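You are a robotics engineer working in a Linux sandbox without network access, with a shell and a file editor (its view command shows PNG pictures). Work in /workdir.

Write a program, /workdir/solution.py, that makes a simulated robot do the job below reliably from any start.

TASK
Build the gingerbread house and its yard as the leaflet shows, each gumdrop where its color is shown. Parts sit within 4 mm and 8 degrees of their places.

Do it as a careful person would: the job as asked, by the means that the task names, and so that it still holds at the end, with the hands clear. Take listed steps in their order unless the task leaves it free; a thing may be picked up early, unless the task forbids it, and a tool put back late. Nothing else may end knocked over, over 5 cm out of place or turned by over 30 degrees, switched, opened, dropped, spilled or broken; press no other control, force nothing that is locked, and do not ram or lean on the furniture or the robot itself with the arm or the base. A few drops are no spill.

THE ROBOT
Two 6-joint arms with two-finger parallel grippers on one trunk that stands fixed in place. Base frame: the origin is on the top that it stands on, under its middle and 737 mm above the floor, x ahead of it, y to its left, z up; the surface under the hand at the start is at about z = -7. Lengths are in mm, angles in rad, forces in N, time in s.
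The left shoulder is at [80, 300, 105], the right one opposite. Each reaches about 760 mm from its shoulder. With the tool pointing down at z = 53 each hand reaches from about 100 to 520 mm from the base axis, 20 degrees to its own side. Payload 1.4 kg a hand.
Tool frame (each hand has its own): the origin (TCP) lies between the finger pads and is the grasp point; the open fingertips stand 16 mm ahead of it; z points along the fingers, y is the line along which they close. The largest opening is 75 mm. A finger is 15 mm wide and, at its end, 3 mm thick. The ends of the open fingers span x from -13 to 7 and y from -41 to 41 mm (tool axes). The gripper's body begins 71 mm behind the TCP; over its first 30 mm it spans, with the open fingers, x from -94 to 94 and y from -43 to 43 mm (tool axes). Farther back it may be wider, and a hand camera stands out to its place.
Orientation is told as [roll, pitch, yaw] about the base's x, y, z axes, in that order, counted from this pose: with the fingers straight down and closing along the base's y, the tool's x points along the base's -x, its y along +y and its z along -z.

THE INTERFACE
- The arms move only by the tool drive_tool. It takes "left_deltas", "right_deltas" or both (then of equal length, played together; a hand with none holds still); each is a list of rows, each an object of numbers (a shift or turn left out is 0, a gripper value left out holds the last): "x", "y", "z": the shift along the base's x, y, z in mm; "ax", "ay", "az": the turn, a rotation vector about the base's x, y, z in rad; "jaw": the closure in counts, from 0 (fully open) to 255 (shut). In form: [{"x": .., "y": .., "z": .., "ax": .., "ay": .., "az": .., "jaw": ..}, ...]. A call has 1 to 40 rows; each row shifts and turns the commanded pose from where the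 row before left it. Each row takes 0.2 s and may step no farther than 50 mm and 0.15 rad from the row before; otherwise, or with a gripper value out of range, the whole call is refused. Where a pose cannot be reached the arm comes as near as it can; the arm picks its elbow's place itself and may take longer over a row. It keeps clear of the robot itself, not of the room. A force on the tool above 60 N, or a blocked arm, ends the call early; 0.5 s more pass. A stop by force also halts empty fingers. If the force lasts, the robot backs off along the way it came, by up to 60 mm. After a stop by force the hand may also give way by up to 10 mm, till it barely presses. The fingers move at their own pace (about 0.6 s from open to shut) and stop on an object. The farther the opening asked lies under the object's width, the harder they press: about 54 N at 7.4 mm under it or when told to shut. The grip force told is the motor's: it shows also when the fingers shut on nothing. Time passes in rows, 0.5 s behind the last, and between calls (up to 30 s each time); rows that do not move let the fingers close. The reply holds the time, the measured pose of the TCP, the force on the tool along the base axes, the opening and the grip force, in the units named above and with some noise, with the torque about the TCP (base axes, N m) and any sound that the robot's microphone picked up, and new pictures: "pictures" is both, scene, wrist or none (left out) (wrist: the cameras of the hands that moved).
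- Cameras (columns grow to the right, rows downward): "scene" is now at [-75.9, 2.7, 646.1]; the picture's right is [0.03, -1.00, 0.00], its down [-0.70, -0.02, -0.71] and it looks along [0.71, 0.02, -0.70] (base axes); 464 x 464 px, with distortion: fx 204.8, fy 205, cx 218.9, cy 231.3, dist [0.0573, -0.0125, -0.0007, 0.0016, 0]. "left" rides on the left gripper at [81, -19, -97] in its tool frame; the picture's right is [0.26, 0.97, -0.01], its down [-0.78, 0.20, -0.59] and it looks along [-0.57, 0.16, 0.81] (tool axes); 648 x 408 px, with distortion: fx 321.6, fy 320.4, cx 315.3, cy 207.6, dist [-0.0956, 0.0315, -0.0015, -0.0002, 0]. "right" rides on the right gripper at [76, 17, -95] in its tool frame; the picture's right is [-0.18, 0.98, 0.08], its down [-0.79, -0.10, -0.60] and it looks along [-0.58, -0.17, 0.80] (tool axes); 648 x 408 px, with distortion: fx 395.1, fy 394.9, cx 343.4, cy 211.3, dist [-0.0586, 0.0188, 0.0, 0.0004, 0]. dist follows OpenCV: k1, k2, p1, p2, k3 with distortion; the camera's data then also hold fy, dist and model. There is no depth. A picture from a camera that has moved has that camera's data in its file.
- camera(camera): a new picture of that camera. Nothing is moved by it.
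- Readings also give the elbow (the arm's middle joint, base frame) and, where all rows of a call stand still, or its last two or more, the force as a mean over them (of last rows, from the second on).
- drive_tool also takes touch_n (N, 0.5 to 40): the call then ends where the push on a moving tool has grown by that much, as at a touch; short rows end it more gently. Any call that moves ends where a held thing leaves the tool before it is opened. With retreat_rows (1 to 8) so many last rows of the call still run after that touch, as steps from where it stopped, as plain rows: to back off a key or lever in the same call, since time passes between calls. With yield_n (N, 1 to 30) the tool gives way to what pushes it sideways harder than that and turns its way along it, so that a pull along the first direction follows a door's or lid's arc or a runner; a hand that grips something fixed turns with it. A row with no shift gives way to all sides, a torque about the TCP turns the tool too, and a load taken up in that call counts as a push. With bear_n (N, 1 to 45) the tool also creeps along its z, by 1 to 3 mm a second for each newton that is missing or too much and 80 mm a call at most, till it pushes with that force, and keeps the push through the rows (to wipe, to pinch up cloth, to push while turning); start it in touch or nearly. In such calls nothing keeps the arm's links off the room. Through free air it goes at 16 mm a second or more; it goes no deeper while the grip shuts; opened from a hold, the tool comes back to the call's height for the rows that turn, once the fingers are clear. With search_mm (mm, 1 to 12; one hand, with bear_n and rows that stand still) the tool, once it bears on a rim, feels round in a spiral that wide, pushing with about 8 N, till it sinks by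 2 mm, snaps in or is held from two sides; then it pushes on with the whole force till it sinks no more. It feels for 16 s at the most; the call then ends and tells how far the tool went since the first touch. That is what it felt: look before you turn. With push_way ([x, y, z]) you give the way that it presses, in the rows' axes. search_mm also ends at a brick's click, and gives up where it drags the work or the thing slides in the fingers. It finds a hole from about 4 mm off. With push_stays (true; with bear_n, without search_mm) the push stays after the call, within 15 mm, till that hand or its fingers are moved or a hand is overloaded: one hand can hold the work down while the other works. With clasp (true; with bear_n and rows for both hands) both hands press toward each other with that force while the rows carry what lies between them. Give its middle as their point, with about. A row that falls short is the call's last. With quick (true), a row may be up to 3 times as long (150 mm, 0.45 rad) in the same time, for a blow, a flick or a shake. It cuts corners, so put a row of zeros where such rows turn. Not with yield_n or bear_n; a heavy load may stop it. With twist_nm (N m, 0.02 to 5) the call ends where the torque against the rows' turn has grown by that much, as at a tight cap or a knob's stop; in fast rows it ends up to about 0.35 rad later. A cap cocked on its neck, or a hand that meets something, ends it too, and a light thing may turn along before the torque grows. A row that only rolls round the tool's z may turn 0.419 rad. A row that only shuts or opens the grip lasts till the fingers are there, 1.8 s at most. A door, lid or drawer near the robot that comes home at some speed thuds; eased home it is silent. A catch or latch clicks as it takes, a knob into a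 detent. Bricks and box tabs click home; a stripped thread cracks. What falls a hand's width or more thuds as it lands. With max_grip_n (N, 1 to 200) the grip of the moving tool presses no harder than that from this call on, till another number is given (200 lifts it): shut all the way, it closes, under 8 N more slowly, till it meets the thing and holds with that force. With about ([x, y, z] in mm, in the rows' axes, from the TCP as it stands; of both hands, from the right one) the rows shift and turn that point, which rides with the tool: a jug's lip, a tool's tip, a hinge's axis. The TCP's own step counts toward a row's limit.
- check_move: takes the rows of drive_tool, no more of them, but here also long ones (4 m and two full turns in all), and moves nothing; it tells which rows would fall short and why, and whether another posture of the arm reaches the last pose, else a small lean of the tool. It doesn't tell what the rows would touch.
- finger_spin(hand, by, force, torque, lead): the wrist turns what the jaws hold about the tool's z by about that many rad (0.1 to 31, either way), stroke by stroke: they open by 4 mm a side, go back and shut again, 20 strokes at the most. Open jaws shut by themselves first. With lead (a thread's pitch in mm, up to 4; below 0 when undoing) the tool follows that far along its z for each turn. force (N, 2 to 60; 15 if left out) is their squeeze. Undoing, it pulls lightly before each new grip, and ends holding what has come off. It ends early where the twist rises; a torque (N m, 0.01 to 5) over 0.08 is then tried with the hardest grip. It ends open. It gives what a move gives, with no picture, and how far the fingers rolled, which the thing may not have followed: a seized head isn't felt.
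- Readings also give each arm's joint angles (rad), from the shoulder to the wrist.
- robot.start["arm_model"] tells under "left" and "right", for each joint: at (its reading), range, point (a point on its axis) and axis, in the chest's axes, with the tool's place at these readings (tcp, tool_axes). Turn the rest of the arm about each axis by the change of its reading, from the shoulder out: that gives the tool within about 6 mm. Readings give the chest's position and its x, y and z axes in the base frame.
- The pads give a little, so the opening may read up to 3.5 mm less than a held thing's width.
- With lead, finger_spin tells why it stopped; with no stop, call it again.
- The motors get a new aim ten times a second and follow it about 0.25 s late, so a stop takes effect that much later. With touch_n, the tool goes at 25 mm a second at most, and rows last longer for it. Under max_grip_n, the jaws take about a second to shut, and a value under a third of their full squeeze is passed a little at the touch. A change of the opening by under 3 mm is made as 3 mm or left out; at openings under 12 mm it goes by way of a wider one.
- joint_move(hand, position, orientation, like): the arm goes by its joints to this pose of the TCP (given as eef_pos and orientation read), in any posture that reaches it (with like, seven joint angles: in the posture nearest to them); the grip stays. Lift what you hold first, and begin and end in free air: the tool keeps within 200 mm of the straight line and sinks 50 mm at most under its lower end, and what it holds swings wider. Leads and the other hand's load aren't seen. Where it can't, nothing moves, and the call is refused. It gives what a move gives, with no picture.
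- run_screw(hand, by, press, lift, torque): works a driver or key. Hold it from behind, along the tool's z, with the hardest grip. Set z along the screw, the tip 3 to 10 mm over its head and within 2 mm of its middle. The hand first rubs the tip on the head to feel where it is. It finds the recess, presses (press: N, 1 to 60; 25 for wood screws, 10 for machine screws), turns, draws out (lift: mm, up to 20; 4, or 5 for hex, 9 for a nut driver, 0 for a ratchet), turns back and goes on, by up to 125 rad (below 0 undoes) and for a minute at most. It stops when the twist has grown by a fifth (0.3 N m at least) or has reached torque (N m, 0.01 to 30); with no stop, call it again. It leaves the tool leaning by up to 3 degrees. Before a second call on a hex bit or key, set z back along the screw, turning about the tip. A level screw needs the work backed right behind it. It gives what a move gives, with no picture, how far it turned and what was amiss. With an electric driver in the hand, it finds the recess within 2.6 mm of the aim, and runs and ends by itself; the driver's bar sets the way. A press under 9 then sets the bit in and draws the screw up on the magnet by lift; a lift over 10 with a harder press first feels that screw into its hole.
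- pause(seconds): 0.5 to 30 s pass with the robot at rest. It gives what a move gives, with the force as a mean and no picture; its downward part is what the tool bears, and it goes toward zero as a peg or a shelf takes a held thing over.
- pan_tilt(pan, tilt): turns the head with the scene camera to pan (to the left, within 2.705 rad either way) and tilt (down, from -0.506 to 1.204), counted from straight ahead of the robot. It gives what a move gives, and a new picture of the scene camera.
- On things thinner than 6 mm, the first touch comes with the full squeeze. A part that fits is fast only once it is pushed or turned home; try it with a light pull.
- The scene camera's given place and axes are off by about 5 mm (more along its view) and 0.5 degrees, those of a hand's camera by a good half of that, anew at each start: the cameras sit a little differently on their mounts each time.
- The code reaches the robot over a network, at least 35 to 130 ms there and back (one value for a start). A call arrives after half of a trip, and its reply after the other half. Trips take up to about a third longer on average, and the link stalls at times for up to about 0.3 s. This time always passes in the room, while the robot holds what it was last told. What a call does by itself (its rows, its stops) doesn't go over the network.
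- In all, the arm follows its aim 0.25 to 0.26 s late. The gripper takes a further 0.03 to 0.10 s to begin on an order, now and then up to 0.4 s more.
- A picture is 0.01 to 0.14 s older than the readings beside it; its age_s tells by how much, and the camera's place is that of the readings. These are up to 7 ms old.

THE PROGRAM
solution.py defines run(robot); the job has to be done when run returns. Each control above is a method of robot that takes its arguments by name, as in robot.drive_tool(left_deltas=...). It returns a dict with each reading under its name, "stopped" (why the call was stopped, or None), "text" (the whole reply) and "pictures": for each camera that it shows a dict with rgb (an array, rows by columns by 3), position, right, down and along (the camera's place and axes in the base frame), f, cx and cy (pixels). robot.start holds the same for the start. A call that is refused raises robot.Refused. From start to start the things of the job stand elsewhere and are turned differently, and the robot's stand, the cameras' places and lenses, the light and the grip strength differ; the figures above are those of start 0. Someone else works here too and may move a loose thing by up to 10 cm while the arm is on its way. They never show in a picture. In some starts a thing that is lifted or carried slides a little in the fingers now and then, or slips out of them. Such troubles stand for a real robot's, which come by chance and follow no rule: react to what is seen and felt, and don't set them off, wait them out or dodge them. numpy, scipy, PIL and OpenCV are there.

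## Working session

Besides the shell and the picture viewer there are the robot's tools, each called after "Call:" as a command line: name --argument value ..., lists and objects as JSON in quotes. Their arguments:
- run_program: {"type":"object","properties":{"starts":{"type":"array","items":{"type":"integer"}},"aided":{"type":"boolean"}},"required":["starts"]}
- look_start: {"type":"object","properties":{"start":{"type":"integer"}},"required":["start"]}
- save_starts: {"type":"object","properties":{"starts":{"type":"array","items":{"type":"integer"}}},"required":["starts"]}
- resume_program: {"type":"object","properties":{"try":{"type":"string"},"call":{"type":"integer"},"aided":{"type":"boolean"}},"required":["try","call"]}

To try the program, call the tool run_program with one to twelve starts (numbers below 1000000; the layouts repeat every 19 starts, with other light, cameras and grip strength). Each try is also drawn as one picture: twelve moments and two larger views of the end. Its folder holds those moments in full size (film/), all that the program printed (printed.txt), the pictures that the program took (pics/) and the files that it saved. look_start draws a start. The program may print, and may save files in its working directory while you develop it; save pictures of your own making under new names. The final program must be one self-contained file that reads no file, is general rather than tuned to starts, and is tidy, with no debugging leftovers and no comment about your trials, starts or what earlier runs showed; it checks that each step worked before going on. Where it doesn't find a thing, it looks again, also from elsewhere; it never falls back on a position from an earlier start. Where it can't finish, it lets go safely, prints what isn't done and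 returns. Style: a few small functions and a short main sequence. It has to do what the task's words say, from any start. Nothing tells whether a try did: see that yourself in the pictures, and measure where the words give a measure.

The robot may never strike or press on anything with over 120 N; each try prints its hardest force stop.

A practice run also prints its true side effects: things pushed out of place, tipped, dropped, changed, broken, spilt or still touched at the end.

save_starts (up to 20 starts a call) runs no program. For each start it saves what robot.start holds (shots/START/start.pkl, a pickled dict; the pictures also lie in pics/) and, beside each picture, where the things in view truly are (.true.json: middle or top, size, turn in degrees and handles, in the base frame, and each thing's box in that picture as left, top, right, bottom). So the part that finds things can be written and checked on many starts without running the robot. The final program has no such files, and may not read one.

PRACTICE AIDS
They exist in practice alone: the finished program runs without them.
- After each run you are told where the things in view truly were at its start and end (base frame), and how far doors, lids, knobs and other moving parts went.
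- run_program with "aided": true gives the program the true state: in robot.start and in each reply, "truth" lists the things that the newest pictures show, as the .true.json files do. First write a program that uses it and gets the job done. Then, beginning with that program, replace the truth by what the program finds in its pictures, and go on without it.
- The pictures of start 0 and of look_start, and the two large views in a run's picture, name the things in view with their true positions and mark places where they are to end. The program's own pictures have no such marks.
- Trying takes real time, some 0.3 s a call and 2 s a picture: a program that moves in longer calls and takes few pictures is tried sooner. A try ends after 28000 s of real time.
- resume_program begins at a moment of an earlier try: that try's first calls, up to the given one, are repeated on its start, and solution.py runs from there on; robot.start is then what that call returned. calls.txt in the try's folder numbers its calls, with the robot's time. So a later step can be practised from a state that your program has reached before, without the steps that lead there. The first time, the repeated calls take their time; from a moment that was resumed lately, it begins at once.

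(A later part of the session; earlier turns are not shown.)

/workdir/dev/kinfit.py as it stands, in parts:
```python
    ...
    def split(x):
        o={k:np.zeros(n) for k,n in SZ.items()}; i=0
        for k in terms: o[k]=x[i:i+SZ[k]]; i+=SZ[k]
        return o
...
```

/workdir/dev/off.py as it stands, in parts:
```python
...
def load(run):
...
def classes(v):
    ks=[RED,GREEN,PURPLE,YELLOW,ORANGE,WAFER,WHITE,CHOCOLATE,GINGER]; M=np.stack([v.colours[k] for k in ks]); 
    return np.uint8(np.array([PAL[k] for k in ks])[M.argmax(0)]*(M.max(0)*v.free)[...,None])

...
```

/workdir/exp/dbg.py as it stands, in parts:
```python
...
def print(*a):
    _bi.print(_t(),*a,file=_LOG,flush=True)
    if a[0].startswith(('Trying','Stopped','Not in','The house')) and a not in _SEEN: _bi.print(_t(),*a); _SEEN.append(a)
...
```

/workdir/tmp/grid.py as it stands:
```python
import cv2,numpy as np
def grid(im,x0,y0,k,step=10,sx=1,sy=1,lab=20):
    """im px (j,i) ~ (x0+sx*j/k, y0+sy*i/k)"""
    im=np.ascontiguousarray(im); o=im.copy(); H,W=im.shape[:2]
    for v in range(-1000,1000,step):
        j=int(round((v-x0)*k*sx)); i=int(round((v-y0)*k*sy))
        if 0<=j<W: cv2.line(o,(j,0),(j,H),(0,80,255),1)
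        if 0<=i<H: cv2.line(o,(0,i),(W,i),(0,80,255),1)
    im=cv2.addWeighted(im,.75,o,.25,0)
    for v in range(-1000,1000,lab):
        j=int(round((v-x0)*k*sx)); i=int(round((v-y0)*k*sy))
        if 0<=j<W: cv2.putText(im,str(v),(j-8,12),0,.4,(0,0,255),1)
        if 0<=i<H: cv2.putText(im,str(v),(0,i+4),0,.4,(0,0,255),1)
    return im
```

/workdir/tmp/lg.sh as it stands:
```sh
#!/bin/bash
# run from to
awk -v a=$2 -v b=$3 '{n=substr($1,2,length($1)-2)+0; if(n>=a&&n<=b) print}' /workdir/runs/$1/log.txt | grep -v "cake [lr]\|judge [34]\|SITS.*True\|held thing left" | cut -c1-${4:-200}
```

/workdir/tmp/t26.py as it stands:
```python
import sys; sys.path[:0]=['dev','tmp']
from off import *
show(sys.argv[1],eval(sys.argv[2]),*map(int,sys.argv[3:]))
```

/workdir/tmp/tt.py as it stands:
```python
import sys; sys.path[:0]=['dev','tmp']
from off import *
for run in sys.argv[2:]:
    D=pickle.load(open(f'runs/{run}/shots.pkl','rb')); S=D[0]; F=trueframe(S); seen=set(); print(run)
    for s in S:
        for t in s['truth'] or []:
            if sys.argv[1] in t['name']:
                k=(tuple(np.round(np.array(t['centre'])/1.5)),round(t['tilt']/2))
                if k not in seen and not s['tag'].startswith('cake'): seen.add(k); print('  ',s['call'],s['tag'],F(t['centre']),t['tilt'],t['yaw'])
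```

```bash
cd /workdir && export OMP_NUM_THREADS=1; tmp/lg.sh 036_start7 470 900 170; python3 tmp/tt.py chimney 036_start7;  python3 tmp/tt.py ridge 036_start7
```

```text
[479]    lower 0.5,0.1,12.3/1 -0.1,0.8,9.1/1 1.3,1.6,8.8/2 W2.4,1.7,8.5/1 2.7,2.6,8.2/2 W2.8,2.6,8.1/0 2.7,2.4,8.1/2
[484]    held 2 (0.6 -1.4 -3.5 | -0.5 -0.4 -0.0) q0.25 m-0.40
[494]    lower -0.5,0.2,11.5/-0 0.1,0.1,8.5/2 3.1,3.2,7.6/2 W2.6,3.2,7.5/-1 3.3,3.4,7.2/1 W3.3,3.5,7.1/1 3.9,4.2,6.6/2
[500]    held 2 (-0.4 -1.2 -0.3 | -0.4 0.1 -0.0) q0.15 m-0.39
[509]    lower -0.1,-0.2,9.6/-1 0.7,0.6,6.2/1 1.7,1.3,6.0/2 W2.3,1.4,5.2/1 4.1,3.6,3.9/2 5.1,4.0,2.9/2 W1.3,0.3,0.1/-1 0.7,-0.9,-1.5/-0
[513]    judge 2 (-0.4 0.4 -0.2 | -0.5 -0.3 0.0) q0.14 m-0.50
[524]    grip False w19.1 17.7/0.1 16.7/0.1 15.6/0.0 14.6/0.0 13.8/0.0
[531] INSPECT chimney [ -5.6 -37.7  70.3] moved 66.1 tilt 16 q0.23 m0.32
[534] INSPECT chimney [ -5.6 -34.5  67.6] moved 66.1 tilt 12 q0.26 m0.38
[536] INSPECT chimney [  1.1 -43.5  56.8] moved 15.5 tilt 16 q0.31 m0.34
[536] Trying again: no hand can take the chimney to its place.
[548]   SITS ridge False [-3.1 -1.8 -0.2] tilt 0.4 yaw 0.0
[552] INSPECT ridge [ 22.8  -2.1 100.5] moved 6.2 tilt 1 q0.63 m0.29
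[552]   SITS ridge False [-6.1 -2.1  0. ] tilt 0.9 yaw -0.2
[558] INSPECT ridge [ 22.8  -2.1 100.4] moved 0.1 tilt 1 q0.60 m0.27
[558]   SITS ridge False [-6.1 -2.1 -0.1] tilt 0.9 yaw -0.2
[558]   PLAN left cost 2.6 to [28.8  0.  96.1] hold [ 4.2 -0.  20.3] tilts 30 30
[564]    judge 1 (0.5 -0.2 0.0 | -0.0 0.0 -0.1) q0.41 m0.00
[592]    grip False w21.4 19.7/0.0 18.7/0.2 17.7/0.0 16.7/0.0 15.8/0.2
[594] Trying again: the fingers missed the ridge.
[612] INSPECT ridge [ 30.3   0.4 100.3] moved 7.5 tilt 1 q0.63 m0.23
[618] INSPECT chimney [ -0.1 -43.4  57.3] moved 1.3 tilt 16 q0.27 m0.11
[620] INSPECT chimney [ -6.8 -49.   75.8] moved 21.3 tilt 60 q0.23 m0.24
[659] FOUND 16 pictures 166 yellow gumdrop [ 107.5 -393.     1.9]
[709] FOUND 16 pictures 185 yellow gumdrop [ 107.5 -393.     1.9]
[758] FOUND 16 pictures 204 yellow gumdrop [ 107.5 -393.     1.9]
[809] FOUND 16 pictures 223 yellow gumdrop [ 107.5 -393.     1.9]
[860] FOUND 16 pictures 242 yellow gumdrop [ 107.5 -393.     1.9]Traceback (most recent call last):
  File "/workdir/tmp/tt.py", line 4, in <module>
    D=pickle.load(open(f'runs/{run}/shots.pkl','rb')); S=D[0]; F=trueframe(S); seen=set(); print(run)
                                                                 ~~~~~~~~~^^^
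  File "/workdir/dev/off.py", line 109, in trueframe
    cake=[t for s in S for t in s['truth'] or [] if 'cake' in t['name']][0]
         ~~~~~~~~~~~~~~~~~~~~~~~~~~~~~~~~~~~~~~~~~~~~~~~~~~~~~~~~~~~~~~~^^^
IndexError: list index out of range
Traceback (most recent call last):
  File "/workdir/tmp/tt.py", line 4, in <module>
    D=pickle.load(open(f'runs/{run}/shots.pkl','rb')); S=D[0]; F=trueframe(S); seen=set(); print(run)
                                                                 ~~~~~~~~~^^^
  File "/workdir/dev/off.py", line 109, in trueframe
    cake=[t for s in S for t in s['truth'] or [] if 'cake' in t['name']][0]
         ~~~~~~~~~~~~~~~~~~~~~~~~~~~~~~~~~~~~~~~~~~~~~~~~~~~~~~~~~~~~~~~^^^
IndexError: list index out of range
```

```bash
cd /workdir && export OMP_NUM_THREADS=1; tmp/lg.sh 036_start7 400 480 170;  tmp/lg.sh 036_start7 860 1130 150; python3 - <<'E'
import pickle
D=pickle.load(open('runs/036_start7/shots.pkl','rb')); S=D[0]
print(set(t['name'] for s in S for t in s['truth'] or []))
last=None
for s in S:
    for t in s['truth'] or []:
        if 'chimney' in t['name'] and (t['centre'],t['tilt'])!=last: last=(t['centre'],t['tilt']); print(s['call'],s['tag'],last)
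print([s['call'] for s in S if 440<s['call']<540])
E
python3 tmp/t26.py 036_start7 "range(440,540)" 1 90 5
```

```text
[404]    held 2 (0.8 -0.1 -0.5 | -0.5 -0.8 0.2) q0.55 m-0.06
[407]    held 2 (0.1 0.1 -0.0 | -0.3 -0.0 0.1) q0.65 m-0.28
[417]    lower -0.2,-0.3,10.5/-0 0.7,0.8,8.3/0 -0.1,-0.1,4.7/-0 0.0,-0.0,0.4/0 -0.0,-0.1,-1.3/2
[421]    judge 2 (-0.3 0.0 -0.0 | -1.0 -0.4 -0.3) q0.57 m0.15
[428] INSPECT chimney [-110.7 -269.5   12.1] moved 1.1 tilt 0 q0.43 m0.64
[428]   PLAN right cost 0.5 to [28.8  0.  93.6] hold [-2.3 -3.9 33.7] tilts 20 20
[432]    judge 1 (1.0 -1.3 0.1 | 0.0 -0.0 -0.0) q0.41 m0.45
[439]    grip True w19.1 18.9/4.2
[447]    held 2 (-0.1 -0.6 1.8 | 0.0 -0.3 -0.0) q0.33 m-0.28
[452]    held 2 (-0.3 -0.6 1.5 | -0.0 -0.2 -0.0) q0.33 m-0.36
[461]    lower 0.7,-0.5,10.7/0 1.2,0.3,9.4/2 2.1,1.4,9.1/2 W2.4,1.1,9.1/-0 2.0,1.4,9.1/2 W2.3,2.5,9.0/2 2.3,2.5,9.0/2
[467]    held 2 (-1.1 -1.8 1.7 | -0.9 0.8 0.0) q0.33 m-0.37
[479]    lower 0.5,0.1,12.3/1 -0.1,0.8,9.1/1 1.3,1.6,8.8/2 W2.4,1.7,8.5/1 2.7,2.6,8.2/2 W2.8,2.6,8.1/0 2.7,2.4,8.1/2
[860] FOUND 16 pictures 242 yellow gumdrop [ 107.5 -393.     1.9]
[911] FOUND 16 pictures 261 yellow gumdrop [ 107.5 -393.     1.9]
[962] FOUND 16 pictures 280 yellow gumdrop [ 107.5 -393.     1.9]
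[999] FOUND 17 pictures 293 chimney [ 66.9 148.    2.6]
[1005] INSPECT chimney [ 68.1 148.1   2.5] moved 1.2 tilt 75 q0.48 m0.33
[1005]   PLAN left cost 0.8 to [-203.5  140.2  -11. ] hold [  3.  -11.2  27.6] tilts 5 8
[1009]    judge 1 (-0.8 0.1 -0.0 | 0.0 -0.0 -0.1) q0.58 m0.35
[1018]    grip True w19.1 18.2/2.2 17.9/3.8
[1026]    held 2 (1.3 1.9 1.4 | -0.2 0.1 0.3) q0.36 m-0.34
[1030]    held 2 (0.8 1.8 1.5 | -0.0 0.0 0.1) q0.31 m-0.38
[1036]    lower 0.2,0.1,10.7/0 0.1,-0.0,4.9/-1 0.0,0.1,0.6/0 -0.1,-0.2,-0.4/1
[1040]    judge 2 (-0.1 1.8 0.5 | -0.3 0.1 0.1) q0.38 m-0.13
[1051]    grip False w19.1 17.9/0.0 16.8/0.0 16.0/0.0 15.0/0.0 13.9/0.0
[1058] INSPECT chimney [-195.3  159.8  -10.7] moved 1.4 tilt 88 q0.39 m-0.14
[1061] INSPECT chimney [-194.7  160.1  -10.4] moved 0.8 tilt 88 q0.45 m-0.01
[1063] INSPECT chimney [-194.5  160.4  -10.2] moved 0.6 tilt 88 q0.45 m0.02
[1063]   PLAN left cost 1.3 to [28.8  0.  93.6] hold [  3.1 -11.4  32.7] tilts 18 70
[1067]    judge 1 (0.4 -0.8 -0.0 | 0.0 -0.0 0.0) q0.58 m0.56
[1073]    grip True w19.1 19.0/6.4
[1081]    held 2 (0.6 0.8 0.4 | -0.2 -0.3 0.0) q0.41 m0.00
[1087]    held 2 (0.0 -0.3 -0.0 | -0.5 0.0 0.0) q0.41 m0.00
[1097]    lower 0.4,0.1,12.9/-0 0.6,0.1,10.4/0 0.4,-0.0,8.1/-0 0.4,-0.1,6.2/-0 0.4,-0.2,3.7/1 0.6,0.3,0.7/2 0.4,-0.3,0.5/0
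[1101]    judge 2 (-0.4 -0.1 0.3 | -0.3 -0.3 -0.0) q0.40 m0.00
[1108] INSPECT fence [ 49.7 365.9   8.5] moved 0.9 tilt 0 q0.56 m0.54
[1108]   PLAN left cost 0.6 to [-88.7  79.    0. ] hold [-0.  -3.6 31.6] tilts 10 10
[1112]    judge 1 (-0.1 -0.1 0.0 | -0.0 0.0 0.1) q0.37 m0.58
[1120]    grip True w6.1 5.3/16.3
[1127]    held 2 (-0.5 -0.7 1.0 | 0.4 -0.0 -0.0) q0.65 m0.75
{'gingerbread tree', 'chocolate ridge', 'gingerbread fence', 'yellow gumdrop', 'marzipan pumpkin', 'wafer chimney', 'gingerbread roof', 'green gumdrop', 'purple gumdrop', 'gingerbread wall', 'red gumdrop', 'gingerbread gable'}
6 cake ([188.0, -329.0, 30.0], 0)
446 put chimney ([346.0, -65.0, 160.0], 0)
451 put chimney ([346.0, -64.0, 151.0], 0)
466 put chimney ([346.0, -65.0, 150.0], 3)
483 put chimney ([344.0, -66.0, 152.0], 10)
499 put chimney ([341.0, -69.0, 153.0], 20)
512 put chimney ([346.0, -64.0, 133.0], 90)
536 inspect chimney ([336.0, -67.0, 133.0], 90)
597 follow ([357.0, -59.0, 133.0], 87)
960 survey ([395.0, 84.0, 20.0], 78)
1025 put chimney ([130.0, 112.0, 34.0], 91)
1029 put chimney ([131.0, 111.0, 23.0], 90)
1039 put chimney ([130.0, 112.0, 7.0], 88)
1080 put chimney ([348.0, -65.0, 158.0], 2)
1086 put chimney ([347.0, -64.0, 147.0], 2)
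1100 put chimney ([348.0, -64.0, 133.0], 0)
[446, 447, 451, 452, 466, 467, 483, 484, 499, 500, 512, 513, 527, 529, 531, 534, 536, 539]
```

View /workdir/tmp/a.png

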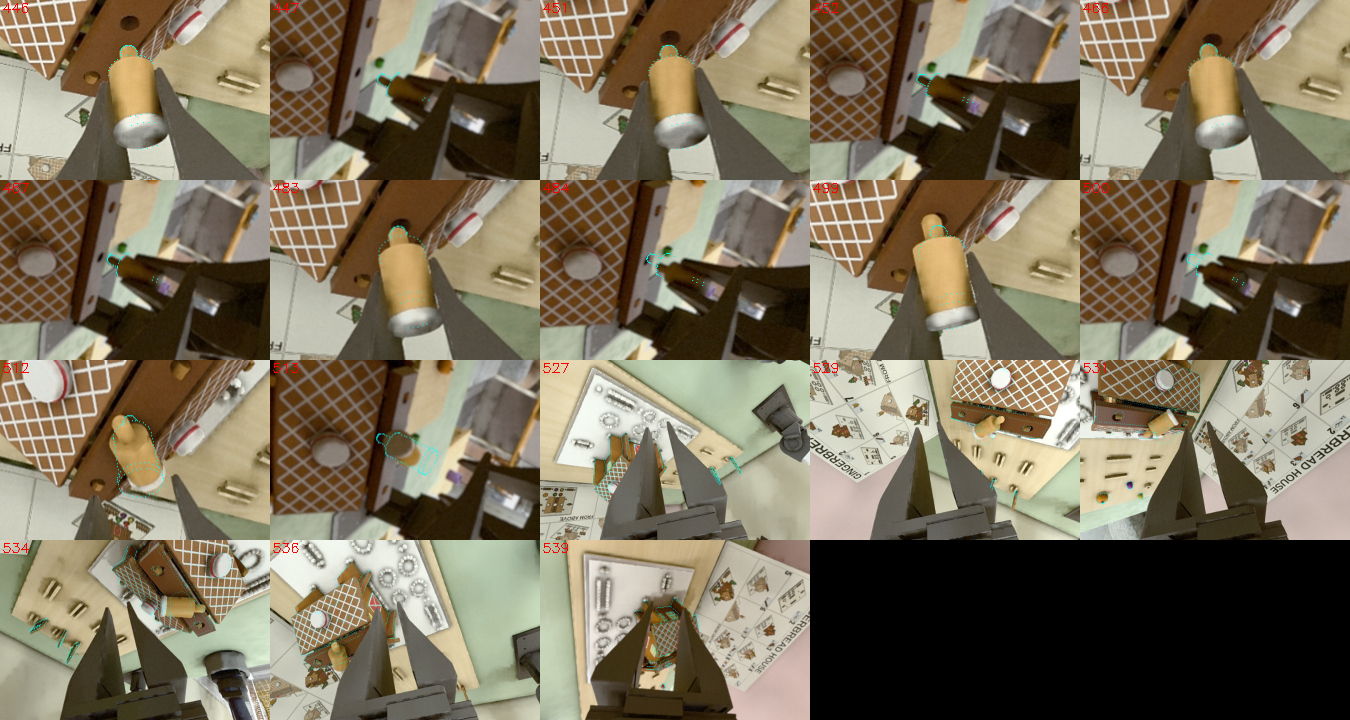

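```bash
cd /workdir && export OMP_NUM_THREADS=1; cat src/20_view.py; grep -n "def learn_colours" -A28 src/65_survey.py; grep "SITS" runs/036_start7/log.txt | head -8; cat > tmp/t61.py <<'E'
import sys; sys.path[:0]=['dev','tmp']
from off import *
B,S,V=load(sys.argv[1]); out=[]
for i,s in enumerate(S):
    if s['call'] in eval(sys.argv[2]):
        v=V(i); v.pose=s['pose']; out.append(np.vstack([cv2.resize(x,None,fx=.5,fy=.5) for x in (v.rgb.astype(np.uint8),classes(v))]))
cv2.imwrite('tmp/a.png',np.hstack(out)[...,::-1])
E
python3 tmp/t61.py 036_start7 "[432,451,452,1080]"
python3 - <<'E'
import glob,re,collections
R=collections.defaultdict(list)
for f in sorted(glob.glob('runs/03[0246]*/log.txt')+glob.glob('runs/031*/log.txt')):
    cur=None
    for l in open(f):
        m=re.search(r'INSPECT (\w+ gumdrop|\w+)',l)
        if m: name=m.group(1).split()[-1]
        if 'PLAN' in l:
            z=float(l.split('to [')[1].split(']')[0].split()[2]); cur=[]; R[name+(' stage' if z<0 else '')].append(cur)
        if ' lower ' in l and cur is not None: cur.append(l.count('W'))
for k,v in R.items(): print(k,dict(collections.Counter(tuple(x) for x in v)))
E
```

```text
# ---------------------------------------------------------------- pictures

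# The usual tone of each colour, and how far it spreads.
PALETTE = {GINGER: ((0.61, 4.0, 4.35), (0.12, 0.32, 0.6)), WHITE: ((0.4, 2.9, 6.3), (2.3, 0.35, 0.55)),
           RED: ((0.1, 4.8, 4.35), (0.17, 0.45, 0.5)), YELLOW: ((1.36, 4.9, 4.5), (0.08, 0.38, 0.55)),
           GREEN: ((2.2, 4.6, 3.85), (0.26, 0.5, 0.65)), PURPLE: ((-0.87, 4.15, 4.2), (0.25, 0.45, 0.65)),
           ORANGE: ((0.64, 5.05, 5.0), (0.11, 0.37, 0.75)), CHOCOLATE: ((0.64, 3.65, 4.0), (0.14, 0.28, 0.3)),
           WAFER: ((1.02, 4.5, 4.15), (0.07, 0.2, 0.6))}


def ramp(values, zero, one):
    return ((values - zero) / (one - zero)).clip(0, 1)


def tones_of(log):
    """Hue and the logarithms of chroma and brightness, from the logarithms of red, green and blue."""
    red, green, blue = np.moveaxis(np.exp(log), -1, 0)
    chroma = (red - green + 1j * (green - blue)) * np.complex64(np.exp(-1j))
    return np.stack([np.angle(chroma) + 1, np.log(abs(chroma) + 8), np.log(np.maximum.reduce([red, green, blue]))], -1)


def likeness(tones, usual, spread):
    return np.exp(5 - (tones - np.float32(usual)) ** 2 @ (0.5 / np.float32(spread) ** 2))


class View:
    """A picture, freed of its lens's distortion, with its camera's pose, which may be off by so many pixels of slack."""

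    def __init__(self, picture):
        axes = Rotation.from_matrix(np.transpose([picture["right"], picture["down"], picture["along"]]))
        self.pose = self.reading = pose(picture["position"], axes.as_rotvec())
        self.lens = np.array([[picture["f"], 0, picture["cx"]], [0, picture.get("fy", picture["f"]), picture["cy"]], Z])
        size, distortion = picture["rgb"].shape[1::-1], np.array(picture.get("dist", np.zeros(5)), float)
        source = cv2.initUndistortRectifyMap(self.lens, distortion, None, self.lens, size, cv2.CV_32FC2)[0]
        self.rgb = cv2.remap(picture["rgb"], source, None, cv2.INTER_CUBIC, borderMode=cv2.BORDER_REPLICATE)
        self.log = np.log(cv2.GaussianBlur(np.float32(self.rgb), (0, 0), 0.7) + 10)
        self.free = np.pad(np.float32(((source > 0) & (source < size)).all(2))[3:-3, 3:-3], 3)
        self.cast, self.backdrop, self.slack = np.zeros(3), None, 1.8

    @cached_property
    def colours(self):
        """For each colour of the kit, how well each pixel matches it, from 0 to 1."""
        tones, (wood, top) = tones_of(self.log - np.float32(self.cast)), self.backdrop
        bare = 1 + likeness(tones, wood, (0.04, 0.11, 0.2)) + likeness(tones, top, (0.4, 0.12, 0.4))
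        tones[..., 0] -= 0.4 * (wood[0] - 1)
        found = {colour: 1 - bare / (bare + likeness(tones, *tone)) for colour, tone in PALETTE.items()}
        iced = cv2.morphologyEx(np.maximum(found[GINGER], found[GREEN]), cv2.MORPH_CLOSE, np.ones((7, 7)))
        return {**found, GINGER: np.maximum(found[GINGER], 0.9 * iced * (1 - found[GREEN])),
                PIPING: np.maximum(iced, 0.5 * found[WHITE]),
                WHITE: found[WHITE] * (1 - 0.6 * cv2.blur(found[WHITE], (121, 121)))}

    @cached_property
    def over_table(self):
        rays = grid(*map(np.arange, self.free.shape), [1])[:, [1, 0, 2]] @ inv(self.lens).T @ self.pose[:3, :3].T
        met = self.eye + rays * ((self.eye[2] - TABLE_Z) / (-rays[:, 2:]).clip(1e-3))
        leaflet = (met[:, 0] > 205) & (abs(met[:, 1]) < 230)
        return np.float32((abs(met[:, :2]) < (300, 600)).all(1) & ~leaflet).reshape(self.free.shape)

    @property
    def eye(self):
        return self.pose[:3, 3]

    def pixels(self, points, frame=np.eye(4)):
        """Where points that are given in a frame (or in each of many) show."""
        matrix = (self.lens @ (inv(self.pose) @ frame)[..., :3, :]).astype(points.dtype)
        seen = matrix[..., :3] @ np.swapaxes(points, -1, -2) + matrix[..., 3:]
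        return np.swapaxes(seen[..., :2, :] / np.maximum(seen[..., 2:, :], 1e-3), -1, -2)

    def slopes(self, points, pivot):
        """How the points' pixels move with each of the six small motions of the pivot frame."""
        steps = np.diag([1e-2] * 3 + [1e-4] * 3)
        moved = self.pixels(points, pivot @ pose(steps[:, :3], steps[:, 3:]) @ inv(pivot))
        return np.moveaxis(moved - self.pixels(points), 0, -1) / steps.diagonal()

    def cover(self, corners):
        """Mark the picture as hidden behind a convex body."""
        corners = corners[(corners - self.eye) @ self.pose[:3, 2] > 8]
        if len(corners):
            outline = cv2.convexHull(np.int32(self.pixels(corners).round()))
            cv2.fillConvexPoly(self.free, outline, 0)
            cv2.polylines(self.free, [outline], True, 0, 7)

    def unexplained(self, things):
        """The mask of the pixels that look at the work area and show neither a hand nor one of the things."""
        mask = self.free * self.over_table
        for thing in things:
            depth = (thing.middle - self.eye) @ self.pose[:3, 2]
            columns, rows = np.int32(self.pixels(thing.shape.skin[:, :3], thing.pose).clip(0, np.subtract(mask.shape[::-1], 1))).T
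            dots, size = np.zeros(mask.shape, np.uint8), int(2 * self.lens[0, 0] / max(depth, 60)) * 2 + 1
            dots[rows, columns] = self.free[rows, columns]
            mask[cv2.dilate(dots, np.ones((size, size))) > 0] = 0
        return mask

    def shows(self, points, things=()):
        """Whether each point is in the picture, and hidden neither by a hand nor by one of the things."""
        shown = sample(self.free, self.pixels(points)) > 0.99
        for thing in things:
            shown[shown] = ~thing.hides(points[shown], self.eye)
        return shown


13:def learn_colours(arm, views):
14-    """Take the camera's colour cast from the icing, and then the tones of the wood and of the table."""
15-    def seen(height):
16-        points = grid(np.arange(-170, 171, 7), np.arange(-480, 481, 7), [height])
17-        points = points[ground(points) == height]
18-        return np.vstack([sample(view.log, view.pixels(points[view.shows(points)])) for view in views])
19-
20-    icing = seen(0)
21-    arm.cast = np.median(icing - icing.mean(1, keepdims=True), 0)
22-    arm.backdrop = [np.median(tones_of(seen(height) - arm.cast), 0) for height in (WOOD_Z, TABLE_Z)]
23-
24-
25-def calibrate_arm(bench, arm):
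26-    """Look at the cake board's beads in many postures, and fit the arm's errors to what is seen."""
27-    ahead, views = unit(-arm.base[:3, 3] * (X + Y)), []
28-    for index, (pitch, lean, roll, nearest) in enumerate(CALIBRATION_POSES):
29-        turn = turned(Z, np.arctan2(ahead[1], ahead[0])) @ turned(Y, pitch) @ turned(X, lean) @ turned(Z, roll) @ FINGERS_DOWN
30-        point = -10 * X if nearest > 200 else -45 * X + 40 * np.cross(Z, ahead) * (-1) ** index
31-        reaches = np.outer(np.arange(nearest, 500, 10), unit(Z - 0.2 * Y))
32-        joints, margin = arm.reach(pose(point - carry(turn @ arm.mount, reaches)) @ turn)
33-        usable = (margin > 0.03) & (bench.gaps(arm, joints) > 24)
34-        if usable.any():
35-            bench.travel(arm, joints[usable.argmax()])
36-            views.append(bench.picture(arm))
37-            fit = locate_camera(views[-1], [], BEAD_SEARCHES[len(arm.sightings) > 3:], [6] * 3 + [0.06] * 3, views[-1].pose)
38-            if fit.quality > 0.4:
39-                arm.add_sighting(views[-1], fit.information)
40-                calibrate(bench.arms)
41-    bench.park(arm)
[131]   SITS gable True [-0.3 -0.4  0.2] tilt 1.2 yaw 0.5
[180]   SITS gable True [ 0.2 -0.6  0.4] tilt 1.2 yaw 0.3
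[236]   SITS wall True [-0.1 -0.6 -0.1] tilt 0.9 yaw -0.5
[291]   SITS wall True [ 0.8 -0.1 -0.3] tilt 0.8 yaw -0.1
[335]   SITS roof True [ 2.9 -0.2 -0.6] tilt 1.0 yaw 0.0
[376]   SITS roof True [ 0.   1.1 -0.9] tilt 0.4 yaw 0.0
[421]   SITS ridge True [-0.4  0.  -1.3] tilt 1.1 yaw -0.2
[548]   SITS gable True [-2.2 -0.1 -0.2] tilt 2.6 yaw 0.1
gable {(0,): 45, (1,): 4}
wall {(0,): 44, (1,): 3}
roof {(0,): 46}
ridge {(0,): 22, (1,): 1, (): 1}
chimney {(0,): 18, (2, 2): 1, (2, 1): 1, (2, 0): 3, (2, 2, 2, 2): 1}
fence {(1,): 9, (0,): 32, (2,): 1, (2, 1): 1}
tree {(0,): 42, (): 4, (1,): 1}
pumpkin {(0,): 18, (): 3}
gumdrop {(0,): 67, (): 4}
gumdrop stage {(0,): 24, (): 10, (2, 2, 0): 1}
tree stage {(0,): 11, (): 1, (0, 2): 1}
roof stage {(0,): 2}
chimney stage {(0,): 1}
```

View /workdir/tmp/a.png

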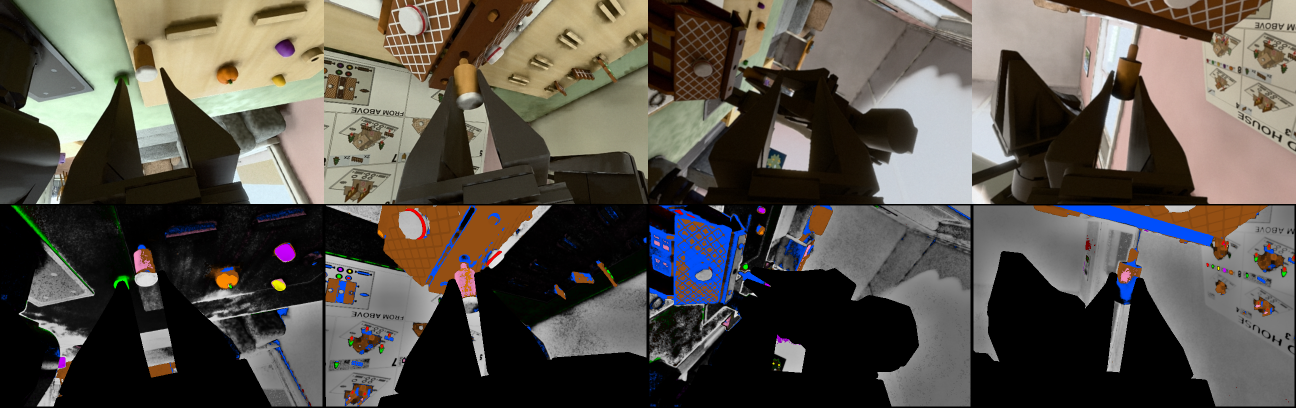

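```bash
cd /workdir && sed -n 1,12p src/65_survey.py; sed -n 42,205p src/65_survey.py; cat src/60_bench.py
```

```text
# ---------------------------------------------------------------- getting to know the bench

# The hand's pitch, lean and roll, and the camera's least distance from the cake board.
CALIBRATION_POSES = ((-0.2, 0, 0, 310), (-0.5, 0, 0.3, 290), (-0.45, -0.45, 1.4, 270), (-0.5, 0.45, -1.4, 270),
                     (-0.3, 0.3, -0.7, 190), (-0.1, 0, 0, 190), (-0.4, -0.2, 0.9, 190), (-0.5, -0.1, -1.7, 190),
                     (-0.5, 0.1, 1.7, 190))
AREA = np.array([(-290, -600, TABLE_Z), (300, 530, 110)])
FLOOR = grid(np.arange(-240, 271, 25), np.arange(-575, 501, 25), [5])
FLOOR = FLOOR[(FLOOR[:, 0] < 220) | (abs(FLOOR[:, 1]) > 240)]
NEAR_BOARD = np.where((abs(FLOOR - (10, -25, 0)) <= (200, 475, 5)).all(1), 1, 0.1)


    if len(arm.sightings) < 4:
        raise Trouble(f"the {arm.side} camera can't make out the cake board")
    learn_colours(arm, views)


def fresh_slant(point, views):
    """A cost for each way of looking at a point, low for slanting ways from which it hasn't been seen."""
    earlier = [unit(point - view.eye) for view in views if view.shows(point[None])[0]]
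    return 2 * abs(WAYS[:, 2] + 0.8) + sum(np.exp(5 * (WAYS @ way - 1)) for way in earlier)


def hiddenness(thing, others):
    """A cost for each way of looking at a thing, low where much of it shows."""
    skin = thing.shape.skin[:40]
    points = np.tile(carry(thing.pose, skin[:, :3]), (len(WAYS), 1))
    shown = ((-WAYS @ thing.pose[:3, :3] @ skin[:, 3:6].T).clip(0) * skin[:, 6]).ravel()
    for other in others:
        rows = np.flatnonzero(shown)
        shown[rows] *= ~other.hides(points[rows], points[rows] - 200 * WAYS[rows // len(skin)])
    areas = shown.reshape(len(WAYS), -1).sum(1)
    return -np.log(areas / (areas.max() + 1e-6) + 0.05)


def located(bench, view):
    """The view, with its pose corrected by as much of the cake board as it shows."""
    if locate_camera(view, bench.parts, BEAD_SEARCHES[2:], [1] * 3 + [0.003] * 3, view.pose).quality > 0.4:
        view.slack = 0.5
    return view


def overview(bench, point, views):
    """A picture of the cake board round a point on it, from outside."""
    return bench.look(bench.nearest_arm(point), point, 250, fresh_slant(point, views) + WAYS @ point / 100)


def follow_cake(bench, side):
    """Look from one side whether the cake board has slid, and go by its new place if the other side shows that too."""
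    starts, shifts = pose(*np.hsplit(grid(*[np.arange(-24, 25, 8)] * 2, [0], [0], [0], (-0.07, 0, 0.07)), 2)), []
    for point in grid([-60], (70 * side, -70 * side), [20]):
        quality, shift = cake_shift(overview(bench, point, []), bench.parts, starts)
        if quality < 0.4 or norm(shift * np.repeat((1, 100), 3)) < 2:
            return
        shifts.append(shift)
    bench.rebase(pose(*np.split(np.mean(shifts, 0), 2)))


def look_at(bench, thing, others, views, arm=None):
    """One more picture of a thing, from a side that the views haven't shown."""
    distance = 150 + 1.3 * norm(thing.shape.high - thing.shape.middle)
    dislike = fresh_slant(thing.middle, views) + hiddenness(thing, others + bench.fixtures[1:3])
    return bench.look(arm or bench.nearest_arm(thing.middle), thing.middle, distance, dislike)


def explore(bench, views, interest):
    """One more picture of that part of the floor which is of interest and has been seen least."""
    seen = sum(view.shows(FLOOR, bench.parts) * ramp(norm(FLOOR - view.eye, axis=1), 520, 380) for view in views)
    point = FLOOR[(np.exp(-(cdist(FLOOR, FLOOR) / 110) ** 2) @ (interest * 0.3 ** seen)).argmax()]
    return bench.look(bench.nearest_arm(point), point, 300, fresh_slant(point, views) - 0.4 * abs(WAYS[:, 0]))


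def best_find(search, loose):
    """The best of up to three searches over the whole area; the last one may take any pose."""
    finds = []
    while len(finds) < 3 and not any(thing.sure for thing in finds):
        finds.append(search.within(*AREA, loose and len(finds) == 2))
    return max(finds, key=lambda thing: (thing.sure, thing.merit))


def find_parts(bench, interest, looks):
    """Look round for the parts of the kit that aren't known; weak finds are made anew as more views come in."""
    known, views, doubtful = list(bench.parts), [], []
    for attempt in range(5):
        for thing in doubtful[:3]:
            with suppress(Trouble):
                views.append(look_at(bench, thing, bench.others(thing), views))
        for _ in range(looks if attempt == 0 else 2):
            with suppress(Trouble):
                views.append(explore(bench, views, interest))
        bench.parts, doubtful = [part for part in bench.parts if part in known or part.sure and part.fit.quality > 0.5], []
        for index, kind in enumerate(KIT):
            if sum(part.shape is kind for part in bench.parts) == KIT[:index].count(kind):
                thing = best_find(Search(kind, views, bench.parts), attempt > 0)
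                if thing.recognised:
                    bench.parts.append(thing)
                if not thing.sure or thing.fit.quality < 0.44 - 0.04 * attempt:
                    doubtful.append(thing)
        if not doubtful:
            break


def refind(part, views, others, reach):
    """The best fit for a part in new views, within a reach of where it was."""
    search = Search(part.shape, views, others)
    corners = carry(part.pose, part.shape.skin[:200, :3])
    box = corners.min(0) - reach, corners.max(0) + reach
    best = max(search.judge(part.pose, RESTING), search.within(*box), key=lambda thing: thing.merit)
    best = search.polish(best)
    loose = search.judge(best.pose, LOOSE) if best.sure else search.within(*box, loose=True)
    tilted = loose.pose[2, :3] @ best.pose[2, :3] < np.cos(0.06)
    return loose if tilted and loose.merit > best.merit + 0.03 else best


def fallen(bench, part):
    """Where a part that was lost in the air has likely come down."""
    frames = pose(np.outer(np.arange(0, 600, 4), -Z)) @ part.pose
    index = (clearance(bench.scenery(part), carry(frames, part.shape.skin[:400, :3]), 0) < 6).argmax()
    return frames[index]


def inspect(bench, part):
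    """Measure a part from close by; False if it isn't there."""
    others, views, part.pose = bench.others(part), [], fallen(bench, part)
    for count in (2, 1, 1):
        for _ in range(count):
            views.append(located(bench, look_at(bench, part, others, views)))
        found = refind(part, views, others, 30)
        stayed = norm(found.middle - part.middle) < 15
        if found.recognised:
            part.pose = found.pose
        if found.sure and stayed or not found.likely and count == 1:
            break
    return part.pose is found.pose


def look_again(bench, part):
    """Search for a part that has gone from its place, near by at first."""
    bench.parts.remove(part)
    with bench.avoiding([Thing(Block(AREA[0], (*AREA[1, :2], part.shape.high[2] + WOOD_Z)))]):
        find_parts(bench, 0.01 + np.exp(-(norm((FLOOR - part.middle)[:, :2], axis=1) / 110) ** 2), 3)


def read_leaflet(bench):
    """The colours of the gumdrops' places, as the leaflet's view from above shows them."""
    hues = {RED: 0.35, YELLOW: 1.35, GREEN: 2.2, PURPLE: -0.6}
    spots = carry(LEAFLET, grid([0], np.arange(-190, 0, 0.5), np.arange(10, 70, 0.5)))
    middle, views = spots.mean(0), []
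    for _ in range(5):
        views.append(bench.look(bench.nearest_arm(middle), middle, 230, fresh_slant(middle, views) - 2 * WAYS @ LEAFLET[:3, 0]))
        view = views[-1]
        red, green, blue = np.exp(sample(view.log, view.pixels(spots)) - view.cast).T * view.shows(spots)
        chroma = cv2.blur(np.c_[red - green, green - blue].reshape(380, 120, 2), (5, 5)) @ (1, 1j)
        dots = {colour: np.float32(abs(chroma) * ramp(abs(np.angle(chroma * np.exp(-1j * hue))), 0.75, 0.25))
                for colour, hue in hues.items()}
        places = np.int32((0.59 * (GUMDROPS_AT - GUMDROPS_AT.mean(0))).round())
        scores = {order: np.min([np.roll(cv2.dilate(dots[colour], np.ones((5, 5))), -place, (1, 0))
                                 for colour, place in zip(order, places)], 0).max() for order in itertools.permutations(hues)}
        second, best = sorted(scores, key=scores.get)[-2:]
        if scores[best] > 1.4 * scores[second] + 4:
            return best
    raise Trouble("can't read the gumdrops' colours in the leaflet")


def survey(bench):
    """Calibrate the arms and find the parts."""
    for arm in bench.arms:
        arm.swing_through([arm.joints + (0, -0.35, 0.1, -0.15, 0, 0), arm.parked])
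        arm.set_jaws(4)
    with bench.avoiding([Thing(Block(low, high)) for low, high in STOCK]):
        for arm in bench.arms:
            calibrate_arm(bench, arm)
            bench.fixtures += arm.stand()
        find_parts(bench, NEAR_BOARD, 12)


# ---------------------------------------------------------------- moving about and looking

def viewpoints(count=12000):
    """Ways to look at a point: the hand's turn, the point's direction from the camera, a factor on the distance."""
    pitch, side, roll, farther = RANDOM.uniform((-1.5, -1.1, -2, -0.3), (0.4, 1.1, 2, 0.5), (count, 4)).T
    spots = RANDOM.choice(unit(grid((-0.38, 0.38), [-0.16], [1])), count)
    return turned(Y, pitch) @ turned(X, side) @ turned(Z, roll) @ FINGERS_DOWN, spots, np.exp(farther)


HAND_TURNS, SPOTS, FARTHER = viewpoints()
WAYS = (turned(Z, 2.4 * np.arange(150)) @ turned(Y, np.arccos(np.linspace(-1, 0, 150))))[:, :3, 2]

LOW_DETOURS = sorted(grid((0, -50, -100, -160), [0], (0, 20, 45, 75, 110, 150)), key=lambda shift: shift[2] - shift[0] / 5)


def stopovers(arm, start, goal):
    """Stops between two readings: none, then those that take a load low round the work, then ever higher ones."""
    ends = np.array([start, goal])
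    yield ends[:0]
    for shift, shares in itertools.product(LOW_DETOURS[1:] if arm.held else (), ((0, 1), (0.2, 0.7), (0.5, 0.85))):
        tools = pose(shift) @ arm.frames(start + np.outer(shares, goal - start))[:, 6]
        if arm.reach(tools)[1].min() > 0.04:
            yield arm.joints_for(tools)
    for shares, scatter in ((grid(*[(0, 0.15, 0.35, 0.65, 1)] * 2)[1:], 0), (RANDOM.uniform(0, 1, (150, 2)), 0.15)):
        for share in sorted(shares, key=sum):
            stops = ends + share[:, None] * ((0, -0.2, -0.25, -0.3, 0, 0) - ends) * (0, 1, 1, 1, 0.5, 0)
            yield RANDOM.normal(stops, scatter).clip(*JOINT_RANGE + [[0.02], [-0.02]])[share > 0]


class Bench:
    """The two arms and all that is known to stand round them."""

    def __init__(self, robot):
        cake_pose = find_cake(View(robot.start["pictures"]["scene"]))
        self.arms = [Arm(robot, side, cake_pose) for side in ("left", "right")]
        self.parts, self.avoided = [], []
        beads = [Thing(Balls(each[:, :3] + (each[0, 4] - each[0, 3]) * Z, each[:, 3])) for each in BEADS]
        self.fixtures = [Thing(Block(low, high)) for low, high in FIXTURES + RACKS + ROOM_WALLS]
        self.fixtures += [Thing(Block((-3, -240, -20), (150, 250, 330)), LEAFLET)] + beads
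        self.cake = [self.fixtures[2]] + beads

    def rebase(self, shift):
        """Reckon everything from the cake board's new place, after it has slid with what stands on it."""
        for arm in self.arms:
            arm.base = sized(inv(shift), 1 / arm.per_mm) @ arm.base
        for thing in self.fixtures + [part for part in self.parts if ground(part.middle) < 0]:
            if thing not in self.cake:
                thing.pose = inv(shift) @ thing.pose

    def other(self, arm):
        return self.arms[arm is self.arms[0]]

    def others(self, part):
        return [each for each in self.parts if each is not part]

    def scenery(self, part):
        """All that stands still while a part is moved."""
        return self.fixtures + self.avoided + self.others(part)

    @contextmanager
    def avoiding(self, things):
        """Keep clear of these things too, for a while."""
        self.avoided = things
        try:
            yield
        finally:
            self.avoided = []

    def gaps(self, arm, joints):
        """How near the arm comes to anything, itself included, at each of these readings."""
        (centres, radii), other = arm.body(joints), self.other(arm)
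        things = self.scenery(arm.held) + [other.as_thing(other.joints, 1.3)]
        return np.minimum(clearance(things, centres[..., 3:, :], radii[3:]), arm.gap_to_robot(joints, arm.opening))

    def route(self, arm, start, goal):
        """The stops of a short way between two readings that keeps clear of everything."""
        for stops in stopovers(arm, start, goal):
            way = np.r_[[start], stops, [goal]]
            path = np.vstack([np.linspace(a, b, int(abs(b - a).max() / 0.03) + 3) for a, b in zip(way, way[1:])])
            gaps, spots = self.gaps(arm, path), arm.frames(path)[:, 6, :3, 3]
            needed = (gaps[[0, -1]] - 2 + 0.1 * cdist(spots, spots[[0, -1]])).min(1).clip(max=20 if arm.held else 16)
            if (gaps >= needed).all():
                return way[1:]
        if start is arm.parked or goal is arm.parked:
            raise Trouble(f"the {arm.side} arm has no free way")
        return np.r_[self.route(arm, start, arm.parked), self.route(arm, arm.parked, goal)]

    def travel(self, arm, goal):
        arm.meant = goal
        for _ in range(2):
            if arm.swing_through(self.route(arm, arm.joints, goal), 0.6 if arm.held else 1):
                return arm.trim(0.3)
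        raise Trouble(f"the {arm.side} arm was stopped on its way")

    def picture(self, arm):
        view = arm.picture()
        for corners in itertools.chain(*(each.hulls() for each in self.arms)):
            view.cover(corners)
        return view

    def viewpoint(self, arm, point, distance, dislike):
        """The readings from which to look at a point; dislike is a cost for each of the ways."""
        turns = turned(Z, np.arctan2(*(point - arm.base[:3, 3] * arm.per_mm)[1::-1])) @ HAND_TURNS
        cameras = turns @ arm.mount
        ways = np.einsum("nij,nj->ni", cameras[:, :3, :3], SPOTS)
        joints, margin = arm.reach(pose(point - ways * distance * FARTHER[:, None] - cameras[:, :3, 3]) @ turns)
        costs = (dislike[(ways @ WAYS.T).argmax(1)] + abs(np.log(FARTHER))
                 + 0.03 * abs(joints - arm.joints).sum(1) + arm.reluctance(joints) + barred(margin < 0.06))
        best = cheapest(costs, lambda chosen: barred(self.gaps(arm, joints[chosen]) < 20))[0]
        if best is None:
            raise Trouble(f"the {arm.side} arm has no place to look from")
        return joints[best]

    def look(self, arm, point, distance, dislike):
        self.travel(arm, self.viewpoint(arm, point, distance, dislike))
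        return self.picture(arm)

    def park(self, arm):
        if abs(arm.joints - arm.parked).max() > 0.1:
            self.travel(arm, arm.parked)

    def nearest_arm(self, point):
        """The arm that stands nearest to a point, with the other one out of its way."""
        arm = min(self.arms, key=lambda each: norm(each.base[:3, 3] * each.per_mm - point))
        self.park(self.other(arm))
        return arm
```

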